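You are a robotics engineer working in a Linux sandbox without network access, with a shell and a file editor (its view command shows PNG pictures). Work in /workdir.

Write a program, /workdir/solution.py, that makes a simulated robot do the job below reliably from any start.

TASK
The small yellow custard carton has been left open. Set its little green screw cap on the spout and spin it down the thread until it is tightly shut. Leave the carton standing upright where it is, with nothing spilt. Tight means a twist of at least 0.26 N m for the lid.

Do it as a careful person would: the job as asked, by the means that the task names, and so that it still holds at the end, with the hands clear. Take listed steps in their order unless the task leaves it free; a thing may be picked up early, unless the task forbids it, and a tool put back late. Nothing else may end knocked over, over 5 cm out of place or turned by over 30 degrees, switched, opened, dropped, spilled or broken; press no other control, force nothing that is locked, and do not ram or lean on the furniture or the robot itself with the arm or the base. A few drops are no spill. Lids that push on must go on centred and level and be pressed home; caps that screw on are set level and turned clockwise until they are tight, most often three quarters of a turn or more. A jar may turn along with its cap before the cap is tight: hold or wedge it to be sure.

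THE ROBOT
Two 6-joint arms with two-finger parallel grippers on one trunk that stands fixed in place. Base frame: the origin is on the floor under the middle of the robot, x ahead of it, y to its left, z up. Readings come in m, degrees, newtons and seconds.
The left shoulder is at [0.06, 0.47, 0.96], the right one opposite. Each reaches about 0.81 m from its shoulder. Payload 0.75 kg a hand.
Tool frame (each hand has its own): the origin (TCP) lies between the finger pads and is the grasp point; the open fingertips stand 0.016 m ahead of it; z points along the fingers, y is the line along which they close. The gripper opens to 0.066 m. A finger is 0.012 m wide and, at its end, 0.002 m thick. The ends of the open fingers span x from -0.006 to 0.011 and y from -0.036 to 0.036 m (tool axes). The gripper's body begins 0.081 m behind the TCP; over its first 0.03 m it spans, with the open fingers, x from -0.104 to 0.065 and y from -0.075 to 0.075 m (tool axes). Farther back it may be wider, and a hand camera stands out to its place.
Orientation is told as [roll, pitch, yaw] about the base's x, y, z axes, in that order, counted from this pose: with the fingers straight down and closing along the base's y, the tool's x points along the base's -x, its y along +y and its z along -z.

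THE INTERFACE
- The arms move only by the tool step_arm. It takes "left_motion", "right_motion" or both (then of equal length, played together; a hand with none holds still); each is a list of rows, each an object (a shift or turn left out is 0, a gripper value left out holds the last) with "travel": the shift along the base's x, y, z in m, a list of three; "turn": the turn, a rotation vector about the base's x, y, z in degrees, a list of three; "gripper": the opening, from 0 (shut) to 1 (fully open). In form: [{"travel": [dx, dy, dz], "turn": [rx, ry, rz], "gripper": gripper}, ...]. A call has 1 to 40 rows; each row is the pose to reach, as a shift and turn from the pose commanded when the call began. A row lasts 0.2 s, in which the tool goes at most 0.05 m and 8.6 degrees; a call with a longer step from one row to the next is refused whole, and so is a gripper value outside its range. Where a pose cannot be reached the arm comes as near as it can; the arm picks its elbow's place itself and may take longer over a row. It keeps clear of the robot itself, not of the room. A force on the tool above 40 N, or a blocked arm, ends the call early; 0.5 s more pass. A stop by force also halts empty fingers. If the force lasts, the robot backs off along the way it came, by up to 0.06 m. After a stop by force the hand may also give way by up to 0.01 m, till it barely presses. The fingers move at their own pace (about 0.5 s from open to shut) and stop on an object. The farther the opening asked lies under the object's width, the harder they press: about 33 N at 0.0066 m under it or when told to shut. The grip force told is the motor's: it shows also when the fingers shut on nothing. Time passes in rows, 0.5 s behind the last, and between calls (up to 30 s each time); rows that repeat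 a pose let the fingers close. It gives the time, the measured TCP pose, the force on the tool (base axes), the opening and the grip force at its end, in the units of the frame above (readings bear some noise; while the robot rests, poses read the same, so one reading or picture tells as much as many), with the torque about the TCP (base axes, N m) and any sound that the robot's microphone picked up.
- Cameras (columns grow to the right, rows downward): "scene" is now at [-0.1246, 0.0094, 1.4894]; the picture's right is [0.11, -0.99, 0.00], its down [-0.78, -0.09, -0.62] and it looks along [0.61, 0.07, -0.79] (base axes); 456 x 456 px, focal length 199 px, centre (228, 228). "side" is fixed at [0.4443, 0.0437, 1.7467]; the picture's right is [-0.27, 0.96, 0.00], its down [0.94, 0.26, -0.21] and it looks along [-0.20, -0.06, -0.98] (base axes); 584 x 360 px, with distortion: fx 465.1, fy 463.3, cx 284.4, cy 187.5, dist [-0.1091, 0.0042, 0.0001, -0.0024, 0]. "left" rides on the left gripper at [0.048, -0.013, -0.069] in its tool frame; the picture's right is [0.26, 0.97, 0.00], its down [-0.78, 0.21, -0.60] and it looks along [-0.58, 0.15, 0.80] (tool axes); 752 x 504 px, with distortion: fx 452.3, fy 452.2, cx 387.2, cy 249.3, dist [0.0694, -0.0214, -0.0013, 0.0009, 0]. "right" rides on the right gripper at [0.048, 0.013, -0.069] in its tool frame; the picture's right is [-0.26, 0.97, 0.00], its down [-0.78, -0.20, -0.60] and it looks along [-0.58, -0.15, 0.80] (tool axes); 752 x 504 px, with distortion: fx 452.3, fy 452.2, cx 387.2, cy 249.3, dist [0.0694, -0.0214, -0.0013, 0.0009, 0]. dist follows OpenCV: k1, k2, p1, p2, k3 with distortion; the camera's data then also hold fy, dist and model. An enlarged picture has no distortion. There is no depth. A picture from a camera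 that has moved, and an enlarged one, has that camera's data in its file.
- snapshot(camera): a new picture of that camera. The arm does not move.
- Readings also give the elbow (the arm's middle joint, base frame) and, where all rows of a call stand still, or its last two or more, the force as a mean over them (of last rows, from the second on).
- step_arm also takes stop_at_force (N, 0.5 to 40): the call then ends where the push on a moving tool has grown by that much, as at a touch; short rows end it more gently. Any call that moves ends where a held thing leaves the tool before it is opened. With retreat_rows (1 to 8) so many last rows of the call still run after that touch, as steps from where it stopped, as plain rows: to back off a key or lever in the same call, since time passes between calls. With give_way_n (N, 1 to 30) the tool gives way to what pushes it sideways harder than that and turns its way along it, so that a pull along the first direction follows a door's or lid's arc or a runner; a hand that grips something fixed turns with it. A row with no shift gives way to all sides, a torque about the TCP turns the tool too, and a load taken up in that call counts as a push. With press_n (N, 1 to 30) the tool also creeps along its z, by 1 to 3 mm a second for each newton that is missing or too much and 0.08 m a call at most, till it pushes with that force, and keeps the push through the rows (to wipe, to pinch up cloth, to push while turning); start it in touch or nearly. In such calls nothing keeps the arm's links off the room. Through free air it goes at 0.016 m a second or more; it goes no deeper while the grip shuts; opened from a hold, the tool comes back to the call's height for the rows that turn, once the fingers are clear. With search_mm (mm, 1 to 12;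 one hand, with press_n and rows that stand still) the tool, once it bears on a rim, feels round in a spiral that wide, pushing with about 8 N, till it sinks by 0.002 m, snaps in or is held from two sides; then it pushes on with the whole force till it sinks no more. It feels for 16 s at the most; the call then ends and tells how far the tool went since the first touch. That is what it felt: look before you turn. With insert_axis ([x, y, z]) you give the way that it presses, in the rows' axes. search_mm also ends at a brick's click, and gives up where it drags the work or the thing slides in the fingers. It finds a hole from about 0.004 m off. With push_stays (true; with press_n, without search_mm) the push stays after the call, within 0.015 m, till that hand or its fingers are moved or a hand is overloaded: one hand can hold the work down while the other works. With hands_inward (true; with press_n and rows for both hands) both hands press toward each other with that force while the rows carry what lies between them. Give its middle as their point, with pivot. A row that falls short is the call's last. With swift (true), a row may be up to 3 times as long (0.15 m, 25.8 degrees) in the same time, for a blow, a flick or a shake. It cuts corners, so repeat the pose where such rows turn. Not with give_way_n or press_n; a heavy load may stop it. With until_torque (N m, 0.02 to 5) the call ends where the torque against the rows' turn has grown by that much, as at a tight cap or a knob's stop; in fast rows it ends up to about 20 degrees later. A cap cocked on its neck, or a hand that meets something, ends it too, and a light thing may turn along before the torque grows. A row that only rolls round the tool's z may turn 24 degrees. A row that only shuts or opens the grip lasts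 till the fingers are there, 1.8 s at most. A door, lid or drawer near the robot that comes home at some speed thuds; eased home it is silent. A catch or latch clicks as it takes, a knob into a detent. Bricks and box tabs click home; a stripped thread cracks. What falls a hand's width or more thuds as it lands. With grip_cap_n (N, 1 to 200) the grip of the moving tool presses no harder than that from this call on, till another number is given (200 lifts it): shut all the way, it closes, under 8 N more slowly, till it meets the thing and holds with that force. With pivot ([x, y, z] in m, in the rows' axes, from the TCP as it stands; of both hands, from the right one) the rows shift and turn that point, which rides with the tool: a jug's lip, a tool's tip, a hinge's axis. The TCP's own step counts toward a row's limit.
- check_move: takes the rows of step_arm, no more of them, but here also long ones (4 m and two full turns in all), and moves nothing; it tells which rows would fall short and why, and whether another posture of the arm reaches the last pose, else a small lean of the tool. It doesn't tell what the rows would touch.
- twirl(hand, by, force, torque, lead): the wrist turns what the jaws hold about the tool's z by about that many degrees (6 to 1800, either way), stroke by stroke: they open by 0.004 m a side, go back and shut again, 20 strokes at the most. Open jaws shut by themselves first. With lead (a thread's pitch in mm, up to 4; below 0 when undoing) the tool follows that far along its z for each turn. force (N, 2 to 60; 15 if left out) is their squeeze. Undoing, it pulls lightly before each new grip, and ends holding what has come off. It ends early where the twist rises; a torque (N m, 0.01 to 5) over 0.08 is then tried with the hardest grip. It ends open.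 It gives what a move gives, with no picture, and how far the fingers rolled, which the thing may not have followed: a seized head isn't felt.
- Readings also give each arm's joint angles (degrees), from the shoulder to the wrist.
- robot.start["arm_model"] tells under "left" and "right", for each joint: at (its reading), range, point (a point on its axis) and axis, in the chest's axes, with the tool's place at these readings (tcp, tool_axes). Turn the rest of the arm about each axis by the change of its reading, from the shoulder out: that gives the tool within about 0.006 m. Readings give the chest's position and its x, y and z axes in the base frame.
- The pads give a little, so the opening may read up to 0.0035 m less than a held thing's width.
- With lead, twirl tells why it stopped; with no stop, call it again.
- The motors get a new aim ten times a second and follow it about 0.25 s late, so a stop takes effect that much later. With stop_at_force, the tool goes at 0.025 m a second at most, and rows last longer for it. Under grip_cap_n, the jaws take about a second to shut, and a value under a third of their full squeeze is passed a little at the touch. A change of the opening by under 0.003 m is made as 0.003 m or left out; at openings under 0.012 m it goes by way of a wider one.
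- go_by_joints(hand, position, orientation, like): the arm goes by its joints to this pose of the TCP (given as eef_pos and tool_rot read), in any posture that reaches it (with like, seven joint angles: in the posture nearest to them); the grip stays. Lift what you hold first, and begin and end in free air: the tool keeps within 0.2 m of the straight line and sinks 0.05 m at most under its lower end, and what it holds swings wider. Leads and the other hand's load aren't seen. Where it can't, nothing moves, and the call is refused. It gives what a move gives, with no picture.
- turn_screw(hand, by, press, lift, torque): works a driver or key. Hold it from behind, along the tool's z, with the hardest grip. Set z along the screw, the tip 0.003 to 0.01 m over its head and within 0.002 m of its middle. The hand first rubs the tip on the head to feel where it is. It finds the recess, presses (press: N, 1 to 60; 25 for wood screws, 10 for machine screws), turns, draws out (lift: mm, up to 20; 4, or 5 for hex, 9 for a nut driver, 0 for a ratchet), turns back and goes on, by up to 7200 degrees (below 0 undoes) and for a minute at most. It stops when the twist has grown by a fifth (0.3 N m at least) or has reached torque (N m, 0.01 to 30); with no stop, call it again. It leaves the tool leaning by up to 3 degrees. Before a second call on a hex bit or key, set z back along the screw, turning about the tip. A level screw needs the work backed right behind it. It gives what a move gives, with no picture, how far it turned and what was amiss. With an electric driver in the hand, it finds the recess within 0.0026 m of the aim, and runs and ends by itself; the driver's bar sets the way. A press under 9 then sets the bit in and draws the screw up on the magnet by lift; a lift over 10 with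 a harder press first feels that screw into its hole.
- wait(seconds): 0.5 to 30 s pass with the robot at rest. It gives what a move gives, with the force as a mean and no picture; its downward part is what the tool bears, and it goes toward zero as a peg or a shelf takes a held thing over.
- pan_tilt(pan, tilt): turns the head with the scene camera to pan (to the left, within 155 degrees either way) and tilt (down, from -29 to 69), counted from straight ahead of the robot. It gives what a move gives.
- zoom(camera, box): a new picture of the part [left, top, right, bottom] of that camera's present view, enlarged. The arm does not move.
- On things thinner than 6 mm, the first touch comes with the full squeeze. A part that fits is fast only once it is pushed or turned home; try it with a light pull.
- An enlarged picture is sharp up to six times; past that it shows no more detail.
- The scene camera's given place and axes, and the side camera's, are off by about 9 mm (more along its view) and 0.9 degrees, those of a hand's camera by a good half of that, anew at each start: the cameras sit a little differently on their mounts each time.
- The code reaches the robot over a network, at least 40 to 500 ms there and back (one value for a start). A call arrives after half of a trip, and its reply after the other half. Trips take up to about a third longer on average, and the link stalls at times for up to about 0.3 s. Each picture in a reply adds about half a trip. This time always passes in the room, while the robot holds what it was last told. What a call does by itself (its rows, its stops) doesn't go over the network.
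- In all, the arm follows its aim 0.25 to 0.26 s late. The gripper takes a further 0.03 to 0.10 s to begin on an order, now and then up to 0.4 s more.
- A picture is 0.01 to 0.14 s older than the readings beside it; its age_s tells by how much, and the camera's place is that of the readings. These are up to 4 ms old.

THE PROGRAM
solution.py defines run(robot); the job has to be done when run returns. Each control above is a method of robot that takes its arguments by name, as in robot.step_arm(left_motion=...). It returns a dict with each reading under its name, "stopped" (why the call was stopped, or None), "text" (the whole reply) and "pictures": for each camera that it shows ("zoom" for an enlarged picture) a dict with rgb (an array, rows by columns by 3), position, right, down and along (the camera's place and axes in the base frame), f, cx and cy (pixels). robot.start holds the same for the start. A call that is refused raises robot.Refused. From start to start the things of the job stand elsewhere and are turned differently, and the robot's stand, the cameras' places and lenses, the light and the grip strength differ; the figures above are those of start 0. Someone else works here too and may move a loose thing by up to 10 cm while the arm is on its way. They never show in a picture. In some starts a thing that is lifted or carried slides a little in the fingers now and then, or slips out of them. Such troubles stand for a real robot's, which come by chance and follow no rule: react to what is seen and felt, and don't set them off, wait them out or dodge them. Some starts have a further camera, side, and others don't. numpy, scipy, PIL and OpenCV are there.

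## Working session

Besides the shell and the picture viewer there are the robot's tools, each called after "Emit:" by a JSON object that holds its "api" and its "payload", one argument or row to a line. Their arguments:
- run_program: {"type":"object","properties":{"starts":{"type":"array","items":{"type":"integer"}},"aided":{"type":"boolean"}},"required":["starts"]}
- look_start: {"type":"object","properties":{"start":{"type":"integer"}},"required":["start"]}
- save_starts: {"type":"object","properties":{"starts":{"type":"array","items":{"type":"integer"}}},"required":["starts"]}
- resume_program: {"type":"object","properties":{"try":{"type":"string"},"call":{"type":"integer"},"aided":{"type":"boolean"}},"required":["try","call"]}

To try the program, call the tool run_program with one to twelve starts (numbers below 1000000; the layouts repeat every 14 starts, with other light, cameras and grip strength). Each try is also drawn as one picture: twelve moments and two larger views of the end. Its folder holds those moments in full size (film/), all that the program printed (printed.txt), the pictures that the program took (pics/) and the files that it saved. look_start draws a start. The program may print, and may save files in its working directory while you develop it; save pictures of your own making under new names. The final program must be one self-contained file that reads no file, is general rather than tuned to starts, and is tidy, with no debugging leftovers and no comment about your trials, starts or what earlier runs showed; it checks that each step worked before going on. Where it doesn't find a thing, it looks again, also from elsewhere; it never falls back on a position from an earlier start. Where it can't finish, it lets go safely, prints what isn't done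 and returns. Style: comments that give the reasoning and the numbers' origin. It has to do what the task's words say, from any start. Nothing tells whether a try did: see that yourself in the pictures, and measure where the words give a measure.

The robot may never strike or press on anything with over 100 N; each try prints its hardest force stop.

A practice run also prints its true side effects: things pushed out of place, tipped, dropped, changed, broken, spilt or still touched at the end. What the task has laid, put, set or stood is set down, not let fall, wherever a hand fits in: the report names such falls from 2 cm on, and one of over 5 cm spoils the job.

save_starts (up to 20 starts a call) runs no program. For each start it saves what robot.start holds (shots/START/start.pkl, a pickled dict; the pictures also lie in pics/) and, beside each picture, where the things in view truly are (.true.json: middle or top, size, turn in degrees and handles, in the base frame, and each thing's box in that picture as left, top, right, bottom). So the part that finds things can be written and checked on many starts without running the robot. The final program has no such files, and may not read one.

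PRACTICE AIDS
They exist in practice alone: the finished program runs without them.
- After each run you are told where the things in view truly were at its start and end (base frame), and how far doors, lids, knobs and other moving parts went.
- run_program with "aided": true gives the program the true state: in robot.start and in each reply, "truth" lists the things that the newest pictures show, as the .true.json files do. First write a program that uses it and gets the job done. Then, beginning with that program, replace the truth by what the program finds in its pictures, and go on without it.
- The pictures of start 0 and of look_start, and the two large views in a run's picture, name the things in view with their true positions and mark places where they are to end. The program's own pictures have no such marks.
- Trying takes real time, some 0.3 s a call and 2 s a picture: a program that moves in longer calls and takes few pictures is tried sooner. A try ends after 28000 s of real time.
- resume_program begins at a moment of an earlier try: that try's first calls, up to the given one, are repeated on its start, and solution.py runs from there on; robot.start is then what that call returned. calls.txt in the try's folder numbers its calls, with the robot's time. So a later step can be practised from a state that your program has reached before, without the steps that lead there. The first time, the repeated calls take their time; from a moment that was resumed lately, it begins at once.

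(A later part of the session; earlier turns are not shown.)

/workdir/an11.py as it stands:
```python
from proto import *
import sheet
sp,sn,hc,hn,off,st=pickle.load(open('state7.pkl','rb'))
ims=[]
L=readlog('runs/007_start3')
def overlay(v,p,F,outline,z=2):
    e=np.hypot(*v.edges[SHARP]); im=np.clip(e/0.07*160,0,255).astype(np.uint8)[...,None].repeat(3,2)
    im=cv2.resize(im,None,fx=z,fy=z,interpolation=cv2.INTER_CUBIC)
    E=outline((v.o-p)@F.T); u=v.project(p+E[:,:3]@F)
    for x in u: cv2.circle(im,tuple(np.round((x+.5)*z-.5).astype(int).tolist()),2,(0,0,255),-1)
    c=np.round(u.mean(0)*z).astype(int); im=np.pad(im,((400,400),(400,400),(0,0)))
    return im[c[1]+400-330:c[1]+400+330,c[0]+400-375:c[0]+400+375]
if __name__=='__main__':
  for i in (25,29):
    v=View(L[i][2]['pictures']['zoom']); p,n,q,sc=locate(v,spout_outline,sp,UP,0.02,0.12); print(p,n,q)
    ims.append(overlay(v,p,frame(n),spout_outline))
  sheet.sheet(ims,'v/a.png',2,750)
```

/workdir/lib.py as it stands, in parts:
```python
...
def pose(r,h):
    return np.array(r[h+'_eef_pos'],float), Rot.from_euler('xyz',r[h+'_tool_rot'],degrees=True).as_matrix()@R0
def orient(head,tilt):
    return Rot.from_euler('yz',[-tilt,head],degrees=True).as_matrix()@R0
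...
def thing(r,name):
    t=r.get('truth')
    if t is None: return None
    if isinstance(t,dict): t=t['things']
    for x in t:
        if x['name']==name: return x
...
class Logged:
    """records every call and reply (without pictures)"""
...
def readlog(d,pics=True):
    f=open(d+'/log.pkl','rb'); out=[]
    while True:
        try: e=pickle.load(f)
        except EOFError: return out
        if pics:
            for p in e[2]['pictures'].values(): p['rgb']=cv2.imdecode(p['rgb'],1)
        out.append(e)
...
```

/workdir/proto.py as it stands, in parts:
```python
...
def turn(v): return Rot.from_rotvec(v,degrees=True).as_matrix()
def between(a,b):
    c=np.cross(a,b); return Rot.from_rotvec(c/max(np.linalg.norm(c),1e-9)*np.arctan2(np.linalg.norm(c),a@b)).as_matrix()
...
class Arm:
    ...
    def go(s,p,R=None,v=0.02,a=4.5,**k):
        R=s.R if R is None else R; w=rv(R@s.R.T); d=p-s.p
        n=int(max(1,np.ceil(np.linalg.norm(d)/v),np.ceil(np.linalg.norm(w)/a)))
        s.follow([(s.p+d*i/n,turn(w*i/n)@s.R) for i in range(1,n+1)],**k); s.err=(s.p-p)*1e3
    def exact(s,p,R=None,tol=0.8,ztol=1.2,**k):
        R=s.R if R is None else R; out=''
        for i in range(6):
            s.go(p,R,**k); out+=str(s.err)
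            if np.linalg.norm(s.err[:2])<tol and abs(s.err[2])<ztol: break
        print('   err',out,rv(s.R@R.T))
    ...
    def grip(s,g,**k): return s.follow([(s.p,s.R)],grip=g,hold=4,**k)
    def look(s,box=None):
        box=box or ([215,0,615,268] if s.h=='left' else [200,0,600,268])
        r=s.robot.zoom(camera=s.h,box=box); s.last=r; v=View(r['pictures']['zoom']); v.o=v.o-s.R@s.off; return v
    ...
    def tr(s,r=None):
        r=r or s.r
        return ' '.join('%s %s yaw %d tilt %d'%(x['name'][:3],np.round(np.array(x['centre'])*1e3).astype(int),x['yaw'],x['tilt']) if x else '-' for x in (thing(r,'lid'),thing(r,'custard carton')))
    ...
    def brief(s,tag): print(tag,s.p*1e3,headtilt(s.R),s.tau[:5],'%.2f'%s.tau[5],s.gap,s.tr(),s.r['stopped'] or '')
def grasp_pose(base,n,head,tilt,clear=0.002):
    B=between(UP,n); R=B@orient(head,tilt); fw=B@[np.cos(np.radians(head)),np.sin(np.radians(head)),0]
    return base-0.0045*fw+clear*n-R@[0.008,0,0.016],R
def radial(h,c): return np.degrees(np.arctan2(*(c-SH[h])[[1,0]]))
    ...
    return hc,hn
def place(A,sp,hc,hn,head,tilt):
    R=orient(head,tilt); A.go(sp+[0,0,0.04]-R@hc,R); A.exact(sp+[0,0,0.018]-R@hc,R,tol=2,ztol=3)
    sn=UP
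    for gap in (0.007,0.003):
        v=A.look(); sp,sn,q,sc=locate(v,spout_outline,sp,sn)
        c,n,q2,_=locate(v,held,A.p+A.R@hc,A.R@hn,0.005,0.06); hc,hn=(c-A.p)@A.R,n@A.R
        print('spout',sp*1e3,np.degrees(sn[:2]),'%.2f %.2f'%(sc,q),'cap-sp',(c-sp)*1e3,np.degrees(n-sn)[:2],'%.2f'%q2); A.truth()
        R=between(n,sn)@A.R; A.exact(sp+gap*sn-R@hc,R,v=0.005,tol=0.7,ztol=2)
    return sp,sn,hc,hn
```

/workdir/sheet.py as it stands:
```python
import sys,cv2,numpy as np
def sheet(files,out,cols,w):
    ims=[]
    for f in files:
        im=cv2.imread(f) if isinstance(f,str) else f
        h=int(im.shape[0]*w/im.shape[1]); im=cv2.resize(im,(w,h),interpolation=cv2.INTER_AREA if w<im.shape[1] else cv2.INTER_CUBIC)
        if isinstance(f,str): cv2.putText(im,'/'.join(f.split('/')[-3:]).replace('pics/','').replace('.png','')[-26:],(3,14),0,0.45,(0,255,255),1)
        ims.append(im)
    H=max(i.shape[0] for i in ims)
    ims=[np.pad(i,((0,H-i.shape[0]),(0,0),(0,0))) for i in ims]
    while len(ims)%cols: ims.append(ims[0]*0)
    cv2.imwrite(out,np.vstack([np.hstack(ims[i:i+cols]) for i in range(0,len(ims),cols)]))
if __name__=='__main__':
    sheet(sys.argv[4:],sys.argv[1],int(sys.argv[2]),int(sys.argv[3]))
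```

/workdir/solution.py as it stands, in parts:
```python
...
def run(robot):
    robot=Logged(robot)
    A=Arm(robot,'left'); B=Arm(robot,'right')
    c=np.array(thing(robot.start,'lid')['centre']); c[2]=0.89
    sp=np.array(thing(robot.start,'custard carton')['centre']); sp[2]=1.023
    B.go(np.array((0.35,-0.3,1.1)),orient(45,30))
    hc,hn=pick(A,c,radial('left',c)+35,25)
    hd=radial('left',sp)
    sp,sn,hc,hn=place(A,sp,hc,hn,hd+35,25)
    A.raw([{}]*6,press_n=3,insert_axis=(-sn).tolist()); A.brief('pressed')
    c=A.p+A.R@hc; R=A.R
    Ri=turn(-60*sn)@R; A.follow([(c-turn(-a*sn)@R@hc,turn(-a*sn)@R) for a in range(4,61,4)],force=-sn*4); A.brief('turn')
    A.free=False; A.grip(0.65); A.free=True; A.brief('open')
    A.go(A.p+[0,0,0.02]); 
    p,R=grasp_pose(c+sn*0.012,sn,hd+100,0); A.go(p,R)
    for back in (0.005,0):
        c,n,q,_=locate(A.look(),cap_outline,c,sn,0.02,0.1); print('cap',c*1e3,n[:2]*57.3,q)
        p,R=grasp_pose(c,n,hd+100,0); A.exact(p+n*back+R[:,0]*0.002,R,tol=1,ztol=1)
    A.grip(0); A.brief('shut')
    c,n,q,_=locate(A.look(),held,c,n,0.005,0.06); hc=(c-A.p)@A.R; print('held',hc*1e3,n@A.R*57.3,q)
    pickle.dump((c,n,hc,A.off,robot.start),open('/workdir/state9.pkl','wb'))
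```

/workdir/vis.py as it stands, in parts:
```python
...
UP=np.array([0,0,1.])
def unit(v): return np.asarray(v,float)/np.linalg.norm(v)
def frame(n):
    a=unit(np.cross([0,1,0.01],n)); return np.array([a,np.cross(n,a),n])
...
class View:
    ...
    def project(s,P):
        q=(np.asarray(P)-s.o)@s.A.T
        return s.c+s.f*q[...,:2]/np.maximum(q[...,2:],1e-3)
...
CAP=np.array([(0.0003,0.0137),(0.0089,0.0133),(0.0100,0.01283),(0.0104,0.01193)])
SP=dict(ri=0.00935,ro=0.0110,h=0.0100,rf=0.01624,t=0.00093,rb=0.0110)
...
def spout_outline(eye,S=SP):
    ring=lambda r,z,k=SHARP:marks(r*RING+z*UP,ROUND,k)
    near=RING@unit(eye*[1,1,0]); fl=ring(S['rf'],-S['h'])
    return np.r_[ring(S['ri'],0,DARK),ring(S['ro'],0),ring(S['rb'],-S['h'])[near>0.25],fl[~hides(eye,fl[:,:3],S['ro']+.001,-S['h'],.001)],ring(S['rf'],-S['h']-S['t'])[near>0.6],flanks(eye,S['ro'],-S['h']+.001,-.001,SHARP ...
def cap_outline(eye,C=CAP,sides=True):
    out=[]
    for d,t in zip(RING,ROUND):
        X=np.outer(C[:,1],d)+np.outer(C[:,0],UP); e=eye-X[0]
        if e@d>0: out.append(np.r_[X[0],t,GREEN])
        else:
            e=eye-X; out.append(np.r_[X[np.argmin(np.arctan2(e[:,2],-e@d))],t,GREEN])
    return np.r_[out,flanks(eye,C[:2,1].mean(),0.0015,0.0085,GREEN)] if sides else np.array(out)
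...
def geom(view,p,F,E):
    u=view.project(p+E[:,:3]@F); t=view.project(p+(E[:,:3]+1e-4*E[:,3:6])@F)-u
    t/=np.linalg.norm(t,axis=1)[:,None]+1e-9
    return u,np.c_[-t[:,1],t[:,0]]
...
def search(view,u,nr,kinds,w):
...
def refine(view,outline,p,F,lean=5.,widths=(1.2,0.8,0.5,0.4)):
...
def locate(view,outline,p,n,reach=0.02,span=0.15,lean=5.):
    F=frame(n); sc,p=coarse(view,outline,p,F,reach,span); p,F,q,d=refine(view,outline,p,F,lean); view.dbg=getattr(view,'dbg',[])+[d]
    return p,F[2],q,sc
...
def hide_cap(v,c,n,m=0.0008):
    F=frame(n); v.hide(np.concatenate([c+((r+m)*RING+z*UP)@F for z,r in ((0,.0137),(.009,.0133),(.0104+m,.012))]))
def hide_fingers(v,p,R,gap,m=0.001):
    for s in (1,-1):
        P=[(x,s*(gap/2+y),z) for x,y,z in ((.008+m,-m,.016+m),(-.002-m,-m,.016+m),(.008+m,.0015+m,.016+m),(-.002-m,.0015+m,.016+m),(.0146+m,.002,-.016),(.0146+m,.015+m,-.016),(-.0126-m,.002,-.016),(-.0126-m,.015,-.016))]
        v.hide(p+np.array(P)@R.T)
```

View /workdir/v/a.png

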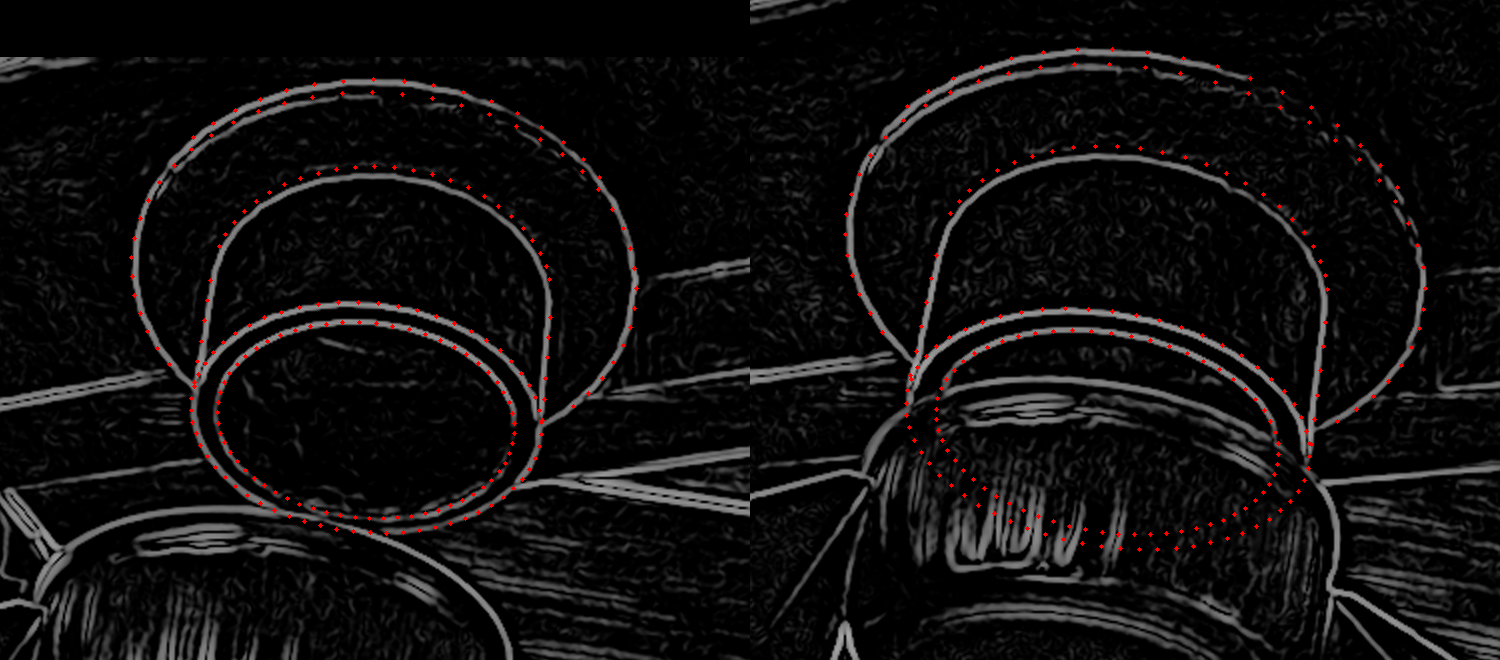

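```bash
cd /workdir; cat > an12.py <<'E'
from an11 import *
import vis
S=dict(ri=0.00935,ro=0.0110,h=0.0094,rf=0.01624,t=0.0013,rb=0.011)
vis.SP.update(S)
def load(d,idx,off,hc):
    L=readlog(d); out=[]
    for i,(name,k,r) in enumerate(L):
        if 'left_eef_pos' in r: p,R=pose(r,'left'); gap=r['left_finger_gap']
        if name!='zoom' or (idx and i not in idx): continue
        v=View(r['pictures']['zoom']); v.o=v.o-R@off
        c,n,q,sc=locate(v,held if gap<.03 else cap_outline,p+R@hc,UP,0.015,0.12); cd=v.dbg[-1]
        hide_cap(v,c,n); hide_fingers(v,p,R,gap); out.append(dict(v=v,c=c,n=n,cd=cd,gap=gap,z=thing(r,'lid')['centre'][2]))
    return out
off9=pickle.load(open('state9.pkl','rb'))[3]
H=load('runs/007_start3',(25,29),off,hc)+load('runs/009_start7',(16,23),off9,np.array([.0044,0,.0188]))
for D,g in zip(H,(sp,sp,np.array([.399,.195,1.021]),np.array([.399,.195,1.021]))):
    D['p'],n,q,sc=locate(D['v'],spout_outline,g,UP,0.015,0.1); D['F']=frame(n); print(q)
keys=['ri','h','rf','t','rb']
for it in range(4):
    C=[]
    for D in H:
        v=D['v']; eye=(v.o-D['p'])@D['F'].T; E=spout_outline(eye); u,nr=geom(v,D['p'],D['F'],E); pts,ok,N=search(v,u,nr,E[:,6],4)
        dE=[]
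        for k in keys:
            S2=dict(vis.SP); S2[k]+=1e-8; dE.append((spout_outline(eye,S2)-E)[:,:3]/1e-8)
        C.append((E[ok,:3],np.array(dE)[:,ok],pts[ok],nr[ok]))
    def f(x):
        out=[]
        for j,(D,(X,dE,pts,nr)) in enumerate(zip(H,C)):
            y=x[5+5*j:10+5*j]; G=cv2.Rodrigues(np.radians(np.r_[y[3:],0]))[0].T@D['F']
            out.append(((D['v'].project(D['p']+y[:3]*1e-3+(X+np.tensordot(x[:5]*1e-3,dE,1))@G)-pts)*nr).sum(1))
        return np.concatenate(out)
    s=least_squares(f,np.zeros(5+5*len(H)),loss='cauchy',f_scale=0.7); x=s.x
    for k,d in zip(keys,x): vis.SP[k]+=d*1e-3
    for j,D in enumerate(H):
        y=x[5+5*j:10+5*j]; D['p']=D['p']+y[:3]*1e-3; D['F']=cv2.Rodrigues(np.radians(np.r_[y[3:],0]))[0].T@D['F']
    print({k:round(v*1e3,3) for k,v in vis.SP.items()},np.median(np.abs(s.fun)),len(s.fun))
for D in H: print(D['p']*1e3,D['F'][2]*57.3,(D['c']-D['p'])*1e3,D['z'])
sheet.sheet([overlay(D['v'],D['p'],D['F'],spout_outline) for D in H[1:3]],'v/a.png',2,750)
for D in load('runs/008_start3',None,off,hc):
    v,c,n=D['v'],D['c'],D['n']; best=None
    for dz in np.arange(0.003,0.0095,0.0005):
        p,F,q,_=refine(v,spout_outline,c+dz*n,frame(n),lean=0.7,widths=(0.5,0.4,0.3))
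        if best is None or q>best[0]: best=(q,p,F)
    q,p,F=best; fw=unit((c-v.o)*[1,1,0]); M=np.array([unit(fw-n*(fw@n)),np.cross(n,fw),n])
    print(D['gap'],'%.2f'%q,np.round(M@(c-p)*1e3,2).tolist(),M[:2]@(n-F[2])*57.3,D['z'])
E
python3 an12.py
```

```text
0.6030150753768844
0.6644295302013423
0.5364238410596026
0.6111111111111112
{'ri': np.float64(9.567), 'ro': 11.0, 'h': np.float64(9.991), 'rf': np.float64(16.318), 't': np.float64(1.054), 'rb': np.float64(10.708)} 0.24698018749410083 549
{'ri': np.float64(9.577), 'ro': 11.0, 'h': np.float64(10.04), 'rf': np.float64(16.289), 't': np.float64(1.059), 'rb': np.float64(10.689)} 0.23525566780708274 577
{'ri': np.float64(9.578), 'ro': 11.0, 'h': np.float64(10.042), 'rf': np.float64(16.291), 't': np.float64(1.063), 'rb': np.float64(10.693)} 0.24503133037735148 576
{'ri': np.float64(9.577), 'ro': 11.0, 'h': np.float64(10.041), 'rf': np.float64(16.29), 't': np.float64(1.062), 'rb': np.float64(10.693)} 0.2477287549965301 577
[ 455.6  127.5 1020.1] [ 1.5  1.3 57.3] [-3.2 -3.7 19.5] 1.047
[ 455.8  127.9 1021. ] [ 1.5  1.2 57.3] [6.1 0.7 1.3] 1.03
[ 399.8  195.6 1020.3] [ 1.4 -2.4 57.2] [-7.3 -8.  18.5] 1.047
[ 400.1  194.7 1020. ] [ 1.4 -2.4 57.2] [0.1 0.8 8.5] 1.037
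0.026 0.90 [0.08, -0.02, -4.49] [-2.1 -0.1] 1.024
0.043 0.62 [1.0, 0.03, -6.2] [-0.1 -1. ] 1.023
0.0429 0.84 [0.15, -0.01, -5.38] [-2.1 -0. ] 1.023
0.0261 0.81 [0.4, -0.0, -5.45] [-2.2  0.1] 1.023
0.043 0.67 [1.56, 0.03, -7.23] [-1.  -1.6] 1.023
0.043 0.81 [0.02, 0.0, -6.03] [-2.4 -0.1] 1.023
0.0262 0.90 [1.13, 0.08, -7.09] [-0.6 -0.4] 1.023
0.0433 0.63 [0.51, -0.17, -7.4] [0.1 0.2] 1.022
0.0432 0.78 [-0.4, 0.03, -6.42] [-2.  0.] 1.022
0.026 0.84 [1.1, 0.12, -7.86] [-0.3 -0.7] 1.022
0.043 0.70 [-0.27, -0.02, -7.03] [-2.5 -0. ] 1.021
0.043 0.80 [0.14, 0.02, -7.4] [-2.3 -0. ] 1.021
0.026 0.90 [0.24, 0.03, -7.43] [-2.2  0.1] 1.021
0.0431 0.69 [-0.35, -0.05, -7.05] [-1.9  0.1] 1.021
0.043 0.78 [-0.06, -0.04, -7.24] [-2.5 -0.3] 1.021
0.0261 0.87 [0.03, -0.01, -7.33] [-1.9 -0.4] 1.021
0.0432 0.57 [-0.28, -0.08, -7.09] [-1.9 -0.2] 1.021
0.0432 0.81 [-0.02, -0.06, -7.33] [-2.8 -0.3] 1.021
```

```bash
cd /workdir; sed -i 's/^SP=dict.*/SP=dict(ri=0.00958,ro=0.0110,h=0.01004,rf=0.01629,t=0.00106,rb=0.01069)/' vis.py; cat > an13.py <<'E'
from an11 import *
import vis
def load(d,idx,off,hc):
    L=readlog(d); out=[]
    for i,(name,k,r) in enumerate(L):
        if 'left_eef_pos' in r: p,R=pose(r,'left'); gap=r['left_finger_gap']
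        if name!='zoom' or (idx and i not in idx): continue
        v=View(r['pictures']['zoom']); v.o=v.o-R@off
        c,n,q,sc=locate(v,held if gap<.03 else cap_outline,p+R@hc,UP,0.015,0.12)
        hide_fingers(v,p,R,gap,0.0003); h1=v.hidden.copy(); hide_cap(v,c,n); out.append(dict(v=v,c=c,n=n,h1=h1,h2=v.hidden.copy(),gap=gap))
    return out
H=[]
for D in load('runs/008_start3',None,off,hc):
    v,c,n=D['v'],D['c'],D['n']; best=None; fw=unit((c-v.o)*[1,1,0]); n=unit(n+0.04*fw)
    for dz in np.arange(0.003,0.0095,0.0005):
        p,F,q,_=refine(v,spout_outline,c+dz*n,frame(n),lean=0.7,widths=(0.5,0.4,0.3))
        if best is None or q>best[0]: best=(q,p,F)
    D['q'],D['p'],D['F']=best; D['dz']=(c-D['p'])@n
    if D['q']>0.72: H.append(D)
print(len(H))
def prof(y):  # r bottom, r top, height, corner width, corner height
    r0,r1,h,a,b=y; t=np.radians([0,25,50,75,90])
    return np.r_[[(0,r0)],np.c_[h-b+b*np.sin(t),r1-a+a*np.cos(t)]]*1e-3
y=np.array([13.7,13.3,10.1,1.4,1.5])
for it in range(6):
    C=[]
    for D in H:
        v=D['v']; eye=(v.o-D['p'])@D['F'].T; w=8 if it<2 else 4
        v.hidden=D['h2']; E=spout_outline(eye); u,nr=geom(v,D['p'],D['F'],E); pts,ok,N=search(v,u,nr,E[:,6],3)
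        v.hidden=D['h1']; e2=eye-D['dz']*UP; E2=cap_outline(e2,prof(y)); u,nr2=geom(v,D['p']+D['dz']*D['F'][2],D['F'],E2); pts2,ok2,N=search(v,u,nr2,E2[:,6],w)
        dE=np.array([(cap_outline(e2,prof(y+1e-6*d))-E2)[ok2,:3]/1e-6 for d in np.eye(5)])
        C.append((E[ok,:3],pts[ok],nr[ok],E2[ok2,:3],dE,pts2[ok2],nr2[ok2]))
    def f(x):
        out=[(y+x[:5]-[13.7,13.3,10.5,1.4,1.5])*[0,0,0,1,1]]
        for j,(D,(X,pts,nr,X2,dE,pts2,nr2)) in enumerate(zip(H,C)):
            z=x[5+6*j:11+6*j]; G=cv2.Rodrigues(np.radians(np.r_[z[3:5],0]))[0].T@D['F']; p=D['p']+z[:3]*1e-3
            out.append(((D['v'].project(p+X@G)-pts)*nr).sum(1))
            out.append(((D['v'].project(p+(X2+np.tensordot(x[:5],dE,1)+(D['dz']+z[5]*1e-3)*UP)@G)-pts2)*nr2).sum(1))
        return np.concatenate(out)
    s=least_squares(f,np.zeros(5+6*len(H)),loss='cauchy',f_scale=0.8,max_nfev=30); x=s.x; y=y+x[:5]
    for j,D in enumerate(H):
        z=x[5+6*j:11+6*j]; D['p']=D['p']+z[:3]*1e-3; D['F']=cv2.Rodrigues(np.radians(np.r_[z[3:5],0]))[0].T@D['F']; D['dz']+=z[5]*1e-3
    print(y.round(2).tolist(),np.median(np.abs(s.fun)),len(s.fun))
print(prof(y).round(5).tolist())
for D in H:
    v=D['v']; v.hidden=D['h1']; c,n,q,_=locate(v,lambda e:cap_outline(e,prof(y)),D['c'],UP,0.005,0.06)
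    print(D['gap'],D['F'][2][:2]*57.3,'%.2f'%(D['dz']*1e3),'alone',(c-D['p']-D['dz']*D['F'][2])*1e3,(n-D['F'][2])[:2]*57.3,'%.2f'%q)
sheet.sheet([overlay(D['v'],D['p']+D['dz']*D['F'][2],D['F'],lambda e:cap_outline(e,prof(y))) for D in H[1:3]],'v/a.png',2,750)
E
python3 an13.py
```

```text
13
[13.56, 13.33, 11.08, 2.28, 2.56] 0.3017154200408807 1525
[13.55, 13.35, 11.05, 2.13, 2.53] 0.2839355296939241 1533
[13.55, 13.34, 10.98, 1.95, 2.49] 0.2810100529664757 1529
[13.55, 13.35, 10.96, 1.84, 2.58] 0.275887121725662 1529
[13.55, 13.36, 10.92, 1.75, 2.65] 0.2787051741394778 1524
[13.54, 13.38, 10.89, 1.64, 2.9] 0.2686441927414799 1526
[[0.0, 0.01354], [0.00799, 0.01338], [0.00922, 0.01323], [0.01021, 0.01279], [0.01079, 0.01216], [0.01089, 0.01174]]
0.026 [1.7 1.6] -4.62 alone [ 0.1 -0.  -0.1] [-0.1 -0. ] 0.96
0.0429 [0.4 1.1] -5.38 alone [-0. -0.  0.] [ 0. -0.] 0.94
0.0261 [0.5 1.2] -5.31 alone [ 0.3 -0.  -0.2] [-0.3  0.1] 0.98
0.043 [0.5 1. ] -6.16 alone [ 0.1 -0.  -0.1] [-0.1  0. ] 0.95
0.0262 [0.9 1. ] -6.12 alone [ 0.1 -0.  -0. ] [-0.   0.1] 0.96
0.0432 [0.7 1.3] -6.82 alone [-0.  0.  0.] [ 0. -0.] 0.93
0.026 [0.9 1.5] -6.83 alone [ 0.  0. -0.] [0.  0.1] 0.98
0.043 [2.7 0.3] -7.35 alone [-0.   0.1  0. ] [-0. -0.] 0.94
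0.043 [0.7 1.2] -7.35 alone [ 0.1  0.  -0.1] [-0.1 -0. ] 0.93
0.026 [0.8 1. ] -7.34 alone [ 0.2  0.  -0.1] [-0.2 -0. ] 1.00
0.043 [0.8 1.2] -7.38 alone [ 0.  0. -0.] [-0.1 -0.2] 0.92
0.0261 [1.1 0.9] -7.36 alone [ 0.1  0.  -0. ] [-0.1 -0.2] 0.98
0.0432 [0.5 1.2] -7.48 alone [ 0.  0. -0.] [-0.1 -0.2] 0.94
```

```bash
cd /workdir; python3 - <<'E'
s=open('vis.py').read()
import re
s=re.sub(r"^CAP=.*$","CAP=np.array([(0.0,0.01354),(0.00799,0.01338),(0.00922,0.01323),(0.01021,0.01279),(0.01079,0.01216),(0.01089,0.01174)])",s,flags=re.M)
s=s.replace("((0,.0137),(.009,.0133),(.0104+m,.012))","((0,.01354),(.0092,.0133),(.0109+m,.012))")
open('vis.py','w').write(s)
s=open('proto.py').read()
s=s[:s.index('def place(')]+'''def both(A,sp,sn,hc,hn,reach=0.006):
    v=A.look(); c,n,q2,_=locate(v,held if A.gap<.03 else cap_outline,A.p+A.R@hc,A.R@hn,0.006,0.06)
    hide_cap(v,c,n); hide_fingers(v,A.p,A.R,A.gap)
    if reach: sp,sn,q,sc=locate(v,spout_outline,sp,sn,reach,reach*8)
    else:
        q,sp,F=max(((q,p,F) for p,F,q,_ in (refine(v,spout_outline,c+dz*sn,frame(sn),lean=1,widths=(0.8,0.4,0.3)) for dz in np.arange(-0.001,0.009,0.0005))),key=lambda x:x[0]); sn=F[2]
    d=c-sp; print('   sp',sp*1e3,np.degrees(sn[:2]),'%.2f'%q,'cap-sp',(d-sn*(d@sn))[:2]*1e3,'%.2f'%(d@sn*1e3),np.degrees(n-sn)[:2],'%.2f'%q2,A.tr(A.last))
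    return sp,sn,c,n
def place(A,sp,hc,hn,head,tilt):
    R=orient(head,tilt); A.go(sp+[0,0,0.04]-R@hc,R); A.exact(sp+[0,0,0.018]-R@hc,R,tol=2,ztol=3)
    sp,sn,c,n=both(A,sp,UP,hc,hn,0.02)
    for i in range(8):
        hc,hn=(c-A.p)@A.R,n@A.R; R=between(n,sn)@A.R; A.go(sp+(0.008 if i==0 else 0.004)*sn-R@hc,R,v=0.005)
        sp,sn,c,n=both(A,sp,sn,hc,hn); d=c-sp
        if i and np.linalg.norm(d-sn*(d@sn))<0.0005 and d@sn<0.006: break
    return sp,sn,hc,hn
'''
open('proto.py','w').write(s)
s=open('solution.py').read()
s=s.replace("A.brief('pressed')","A.brief('pressed'); both(A,sp,sn,hc,hn,0)").replace("A.brief('turn')","A.brief('turn'); both(A,sp,sn,hc,hn,0)")
open('solution.py','w').write(s)
E
```

```text
(no output)
```

Emit:
{"api": "run_program", "payload": {
  "starts": [7],
  "aided": true
}}

```text
start 7: the program ran to its end; ended at 62 s after 42 calls; force stops 0; side effects: none; picture: runs/010_start7/film.png
truly, at the start (base frame, m): custard carton middle [0.393, 0.188, 0.956], turned -1.0 degrees; mug middle [0.61, 0.281, 1.294], turned -129.0 degrees; mug middle [0.613, 0.445, 1.294], turned -120.0 degrees; mug middle [0.609, 0.113, 1.294], turned -122.0 degrees; fruit bowl middle [0.55, 0.55, 0.932], turned 90.0 degrees; lid middle [0.41, 0.0, 0.895], turned 90.0 degrees; apple middle [0.66, 0.15, 0.92], turned 90.0 degrees; mug middle [0.731, 0.278, 1.294], turned -127.0 degrees; soup bowl middle [0.668, -0.258, 1.281], turned -90.0 degrees; mug middle [0.727, 0.449, 1.294], turned -126.0 degrees
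truly, at the end (base frame, m): custard carton middle [0.39, 0.19, 0.956], turned -22.0 degrees; lid middle [0.39, 0.19, 1.024], turned 44.0 degrees; apple middle [0.66, 0.15, 0.92], turned 90.0 degrees; apple middle [0.66, 0.05, 0.92], turned 140.0 degrees; mug middle [0.609, 0.113, 1.294], turned -122.0 degrees; mug middle [0.61, 0.281, 1.294], turned -129.0 degrees; soup bowl middle [0.668, -0.258, 1.281], turned -90.0 degrees; apple middle [0.66, -0.05, 0.923], turned -170.0 degrees; dresser top drawer middle [0.482, -0.242, 0.739], slid to 0.0 (shut 0.0, open 0.3); apple middle [0.66, -0.15, 0.92], turned -120.0 degrees; fruit bowl middle [0.55, 0.55, 0.932], turned 90.0 degrees; mug middle [0.729, 0.112, 1.294], turned -127.0 degrees; mug middle [0.613, 0.445, 1.294], turned -120.0 degrees; soup bowl middle [0.664, -0.057, 1.281], turned -89.0 degrees; mug middle [0.731, 0.278, 1.294], turned -127.0 degrees
truly, parts that move: dresser top drawer slides from 0 (shut) to 300 (open) mm: 0 at the start, 0 to 0 on the way, 0 at the end; dresser third drawer slides from 0 (shut) to 300 (open) mm: 0 at the start, 0 to 0 on the way, 0 at the end
2.6] 0.99999934 1.0
cap [419.    8.8 885.2] [-1.1 -2.9] 0.8333333333333334
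   err [ 0.2 -0.5  2.5] [-0.7 -0.1  0.1]
cap [418.4   6.9 886.3] [-0.3 -3.2] 0.875
   err [-0.5  1.   0.9][-0.5  0.7 -0.1] [-0.2 -0.   0.1]
shut t 16.5 [414.7   8.3 906. ] [-19.5  24.2   3.2] F [2.6, -4.2, 0.0] tau [ 0.  -0.6  0.4  0.1 -0.   0. ] roll 0.04 gap 0.0261 29.3 stop None []
cap [419.2   7.5 886.6] [-0.4 -3. ] 0.9 in tool [ 3.9 -0.3 19.6] [-24.   -0.1 -52. ]
      truth lid [410   1 896] yaw 90 tilt 0 cus [393 188 956] yaw -1 tilt 0
up t 20.6 [ 378.9   14.3 1077.1] [-19.1  24.6   3. ] F [-1.6, 5.1, -10.1] tau [ 0.5 -3.5 -2.5  0.1  0.4 -0. ] roll -0.03 gap 0.0261 29.5 stop None []
   err [-0.5 -1.  -2. ] [ 0.3 -0.  -0.3]
   sp [ 400.1  195.7 1019.9] [ 1.4 -2.4] 0.81 cap-sp [-8.7 -7.3] 19.36 [-0.6  1.2] 0.80 lid [ 385  181 1047] yaw 102 tilt 2 cus [393 188 956] yaw -1 tilt 0
   sp [ 400.4  194.9 1020.2] [ 1.5 -2.5] 0.88 cap-sp [-1.7 -1.3] 7.38 [0.6 0.3] 0.77 lid [ 392  187 1036] yaw 103 tilt 1 cus [393 188 956] yaw -1 tilt 0
   sp [ 400.3  194.6 1020.2] [ 1.7 -2.4] 0.83 cap-sp [-0.1 -0.2] 3.81 [-1.1  0.1] 0.82 lid [ 393  188 1032] yaw 103 tilt 1 cus [393 188 956] yaw -1 tilt 0
pressed [ 396.7  194.  1035. ] [-6.6 25.3  1.7] [-0.2  1.9  4.2  0.  -0.6] 0.08 0.0261 lid [ 393  188 1024] yaw 102 tilt 1 cus [393 187 957] yaw -2 tilt 1 
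   sp [ 401.1  194.1 1020.4] [ 0.4 -1.8] 0.89 cap-sp [0.1 0. ] -4.75 [-0.2 -0.5] 0.92 lid [ 393  188 1024] yaw 102 tilt 1 cus [393 187 957] yaw -2 tilt 1
turn [ 398.1  198.9 1032.6] [-63.7  23.3  -4.3] [-0.8  1.5 -2.6  0.2  0.4] -0.01 0.0261 lid [ 397  193 1025] yaw 44 tilt 3 cus [394 192 958] yaw -21 tilt 3 
   sp [ 398.7  195.5 1018.7] [ 4.7 -0.7] 0.70 cap-sp [-0.  0.] -5.17 [ 0.1 -1. ] 0.88 lid [ 397  193 1025] yaw 44 tilt 3 cus [394 192 958] yaw -21 tilt 3
open [ 398.3  198.5 1032.7] [-63.8  23.5  -4.4] [-0.2  0.6  1.8  0.1 -0.4] 0.04 0.0432 lid [ 390  190 1024] yaw 44 tilt 0 cus [390 190 956] yaw -22 tilt 0 
cap [ 391.   183.8 1043.4] [18.3 -2.9] 0.09722222222222222
   err [ 1.7  0.1 -0.7][ 1.7  0.1 -0.4][-0.7  1.1  0.2][-0.9  1.   0.9][ 0.9 -0.4 -2.8][-0.1  0.2 -1.5] [ 0.2  0.4 -0. ]
cap [ 397.2  188.8 1033.4] [-21.2  -9.6] 0.3472222222222222
   err [-1.2  0.7  5.3][-0.9 -0.8 -1.5][-0.8 -1.1  0. ][-0.5 -1.6 -1. ][ 0.4  0.6 -0.2] [-0.   0.1  0.3]
shut [ 391.9  188.1 1050.4] [ 62.6  19.4 -14.4] [-0.   0.6  0.9 -0.1 -0.4] -0.00 0.0 lid [ 390  190 1024] yaw 44 tilt 0 cus [390 190 956] yaw -22 tilt 0 
held [ 3.1  5.6 15.4] [  8.    3.3 -56.6] 0.25
```

```bash
cd /workdir; python3 - <<'E'
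from lib import *
L=readlog('runs/010_start7',False)
for i,(n,k,r) in enumerate(L):
    if 22<i<32: print(i,n,r.get('left_finger_gap'),r.get('left_eef_pos'),r.get('left_tool_rot'))
E
cp state9.pkl state10.pkl
cat > solution.py <<'E'
import sys,os,time
sys.path.insert(0,'/workdir')
from proto import *
def run(robot):
    robot=Logged(robot)
    _,_,_,off,st=pickle.load(open('/workdir/state10.pkl','rb'))
    A=Arm(robot,'left',st); A.off=off; sn=unit([0.025,-0.04,1]); c=np.array([.395,.195,1.015])
    hd=radial('left',c)
    def regrip(c,head):
        A.go(A.p+[0,0,0.02]); p,R=grasp_pose(c+sn*0.012,sn,head,0); A.go(p,R)
        n=sn
        for back in (0.005,0):
            c,n,q,_=locate(A.look(),cap_outline,c,n,0.02,0.15); print('cap',c*1e3,n[:2]*57.3,q)
            p,R=grasp_pose(c,n,head,0); A.exact(p+n*back+R[:,0]*0.002,R,tol=0.8,ztol=1)
        A.grip(0); A.brief('shut')
        c,n,q,_=locate(A.look(),held,c,n,0.005,0.06); hc=(c-A.p)@A.R; print('held',hc*1e3,n@A.R*57.3,q)
        return c,n,hc
    c,n,hc=regrip(c,hd+90); R=A.R
    for i in range(1,10):
        Ri=turn(-20*i*n)@R; A.go(c-Ri@hc,Ri,force=-n*8); A.brief('turn')
    A.free=False; A.grip(0.65); A.free=True; A.brief('open')
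    c,n,hc=regrip(c,hd+90)
    pickle.dump((c,n,hc,A.off,st),open('/workdir/state11.pkl','wb'))
E
```

```text
23 step_arm 0.0261 [0.3981, 0.1989, 1.0326] [-4.3, -23.3, -63.7]
24 zoom None None None
25 step_arm 0.0432 [0.3983, 0.1985, 1.0327] [-4.4, -23.5, -63.8]
26 step_arm 0.043 [0.3987, 0.1991, 1.0557] [-3.9, -23.9, -64.5]
27 step_arm 0.043 [0.404, 0.1958, 1.0443] [4.5, -2.3, 59.2]
28 zoom None None None
29 step_arm 0.043 [0.4007, 0.184, 1.0643] [18.1, 6.5, 61.1]
30 step_arm 0.043 [0.4007, 0.184, 1.0646] [17.6, 6.6, 61.1]
31 step_arm 0.043 [0.3983, 0.185, 1.0652] [17.6, 6.6, 61.2]
```

Emit:
{"api": "resume_program", "payload": {
  "try": "runs/010_start7",
  "call": 25,
  "aided": true
}}

```text
start 7: the program crashed; ended at 75 s after 25 calls; force stops 0; side effects: none; picture: runs/011_start7/film.png
truly, at the start (base frame, m): custard carton middle [0.393, 0.188, 0.956], turned -1.0 degrees; mug middle [0.61, 0.281, 1.294], turned -129.0 degrees; mug middle [0.613, 0.445, 1.294], turned -120.0 degrees; mug middle [0.609, 0.113, 1.294], turned -122.0 degrees; fruit bowl middle [0.55, 0.55, 0.932], turned 90.0 degrees; lid middle [0.41, 0.0, 0.895], turned 90.0 degrees; apple middle [0.66, 0.15, 0.92], turned 90.0 degrees; mug middle [0.731, 0.278, 1.294], turned -127.0 degrees; soup bowl middle [0.668, -0.258, 1.281], turned -90.0 degrees; mug middle [0.727, 0.449, 1.294], turned -126.0 degrees
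truly, at the end (base frame, m): custard carton middle [0.388, 0.192, 0.956], turned -29.0 degrees; lid middle [0.388, 0.192, 1.022], turned -135.0 degrees; apple middle [0.66, 0.15, 0.92], turned 90.0 degrees; apple middle [0.66, 0.05, 0.92], turned 140.0 degrees; mug middle [0.609, 0.113, 1.294], turned -122.0 degrees; mug middle [0.61, 0.281, 1.294], turned -129.0 degrees; soup bowl middle [0.668, -0.258, 1.281], turned -90.0 degrees; apple middle [0.66, -0.05, 0.923], turned -170.0 degrees; dresser top drawer middle [0.482, -0.242, 0.739], slid to 0.0 (shut 0.0, open 0.3); apple middle [0.66, -0.15, 0.92], turned -120.0 degrees; fruit bowl middle [0.55, 0.55, 0.932], turned 90.0 degrees; mug middle [0.729, 0.112, 1.294], turned -127.0 degrees; mug middle [0.613, 0.445, 1.294], turned -120.0 degrees; soup bowl middle [0.664, -0.057, 1.281], turned -89.0 degrees; mug middle [0.731, 0.278, 1.294], turned -127.0 degrees
truly, parts that move: dresser top drawer slides from 0 (shut) to 300 (open) mm: 0 at the start, 0 to 0 on the way, 0 at the end; dresser third drawer slides from 0 (shut) to 300 (open) mm: 0 at the start, 0 to 0 on the way, 0 at the end
rn [ 399.2  201.3 1033.5] [-8.9 -2.9 -2.6] [-0.5  5.2  0.6  0.2  0.1] -0.10 0.0262 lid [ 391  196 1024] yaw -16 tilt 3 cus [390 193 957] yaw -24 tilt 3 
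turn [ 398.9  199.5 1033.5] [-29.2  -3.9  -3.9] [0.4 4.6 0.1 0.6 0.3] -0.06 0.0262 lid [ 391  195 1023] yaw -36 tilt 3 cus [390 193 957] yaw -24 tilt 2 
turn [ 400.1  199.  1033.7] [-49.   -4.1  -5.8] [0.7 5.8 2.4 0.6 0.1] -0.11 0.0262 lid [ 393  196 1023] yaw -55 tilt 4 cus [391 193 957] yaw -24 tilt 3 
turn [ 401.5  198.6 1034.4] [-68.8  -3.5  -7.8] [0.8 4.1 0.2 0.7 0.7] -0.11 0.0262 lid [ 395  197 1024] yaw -74 tilt 5 cus [392 193 958] yaw -24 tilt 4 
turn [ 399.2  196.9 1033.7] [-89.2  -2.5 -10. ] [0.4 6.5 1.5 0.4 0.6] -0.14 0.0266 lid [ 394  196 1023] yaw -94 tilt 4 cus [391 193 958] yaw -25 tilt 3 
turn [ 398.5  195.1 1034.1] [-109.    -0.4  -11. ] [0.8 3.2 0.5 0.1 0.4] -0.07 0.0266 lid [ 395  194 1023] yaw -114 tilt 3 cus [391 193 958] yaw -28 tilt 3 
turn [ 394.9  192.4 1033.6] [-129.     1.4  -12.2] [ 0.1  5.9  1.3 -0.   0.8] -0.06 0.0267 lid [ 392  191 1022] yaw -135 tilt 2 cus [390 192 957] yaw -29 tilt 2 
open [ 396.   191.9 1031.6] [-129.4    1.4  -12.3] [-0.2 -2.5 -2.1  0.   0.2] -0.07 0.0427 lid [ 388  192 1022] yaw -135 tilt 0 cus [388 192 956] yaw -29 tilt 0 
Traceback (most recent call last):
  File "solution.py", line 22, in run
    c,n,hc=regrip(c,hd+90)
           ~~~~~~^^^^^^^^^
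  File "solution.py", line 10, in regrip
    A.go(A.p+[0,0,0.02]); p,R=grasp_pose(c+sn*0.012,sn,head,0); A.go(p,R)
                                                                ~~~~^^^^^
  File "/workdir/proto.py", line 33, in go
    s.follow([(s.p+d*i/n,turn(w*i/n)@s.R) for i in range(1,n+1)],**k); s.err=(s.p-p)*1e3
    ~~~~~~~~^^^^^^^^^^^^^^^^^^^^^^^^^^^^^^^^^^^^^^^^^^^^^^^^^^^^^^^^^
  File "/workdir/proto.py", line 28, in follow
    r=s.robot.step_arm(**{s.h+'_motion':rows+rows[-1:]*hold},**k); s.take(r,ref+e if small and not r['stopped'] and 'press_n' not in k else None)
  File "/workdir/lib.py", line 54, in g
    r=f(**k); s._put(name,k,r); return r
Refused: the rows must be a list of 1 to 40 entries
```

```bash
cd /workdir; head -14 runs/011_start7/printed.txt | cut -c1-200
```

```text
cap [ 394.1  192.7 1025.7] [-10.2  -4.8] 0.11666666666666667
   err [0.6 1.2 0.8][ 0.4  0.5 -0.5] [0.2 0.1 0.1]
cap [ 395.4  199.  1015.8] [-2.3 -2.4] 0.7916666666666666
   err [-0.8 -0.9 -1. ][ 0.   1.1 -0.7][0.4 0.8 1.8][ 0.6 -0.3 -1.8][-0.2  0.4  0.1] [ 0.1  0.1 -0.1]
shut [ 395.7  199.9 1034.3] [50.5  3.4 -0.2] [ 0.1  1.2  0.4 -0.1 -0.4] 0.02 0.0262 lid [ 390  191 1024] yaw 43 tilt 0 cus [390 191 957] yaw -22 tilt 0 
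held [ 3.3  0.8 18.3] [ -2.2  -6.2 -56.9] 0.8333333333333334
turn [ 396.3  199.9 1033.8] [31.   0.9 -0.3] [-0.1  0.4  0.9  0.2 -0.2] -0.05 0.0262 lid [ 389  191 1024] yaw 24 tilt 1 cus [389 191 957] yaw -23 tilt 1 
turn [ 397.3  199.1 1033.4] [10.9 -1.6 -0.4] [-0.2  6.1  1.8  0.   0.3] -0.08 0.0262 lid [ 389  192 1023] yaw 5 tilt 1 cus [389 191 957] yaw -24 tilt 1 
turn [ 399.2  201.3 1033.5] [-8.9 -2.9 -2.6] [-0.5  5.2  0.6  0.2  0.1] -0.10 0.0262 lid [ 391  196 1024] yaw -16 tilt 3 cus [390 193 957] yaw -24 tilt 3 
turn [ 398.9  199.5 1033.5] [-29.2  -3.9  -3.9] [0.4 4.6 0.1 0.6 0.3] -0.06 0.0262 lid [ 391  195 1023] yaw -36 tilt 3 cus [390 193 957] yaw -24 tilt 2 
turn [ 400.1  199.  1033.7] [-49.   -4.1  -5.8] [0.7 5.8 2.4 0.6 0.1] -0.11 0.0262 lid [ 393  196 1023] yaw -55 tilt 4 cus [391 193 957] yaw -24 tilt 3 
turn [ 401.5  198.6 1034.4] [-68.8  -3.5  -7.8] [0.8 4.1 0.2 0.7 0.7] -0.11 0.0262 lid [ 395  197 1024] yaw -74 tilt 5 cus [392 193 958] yaw -24 tilt 4 
turn [ 399.2  196.9 1033.7] [-89.2  -2.5 -10. ] [0.4 6.5 1.5 0.4 0.6] -0.14 0.0266 lid [ 394  196 1023] yaw -94 tilt 4 cus [391 193 958] yaw -25 tilt 3 
turn [ 398.5  195.1 1034.1] [-109.    -0.4  -11. ] [0.8 3.2 0.5 0.1 0.4] -0.07 0.0266 lid [ 395  194 1023] yaw -114 tilt 3 cus [391 193 958] yaw -28 tilt 3 
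```

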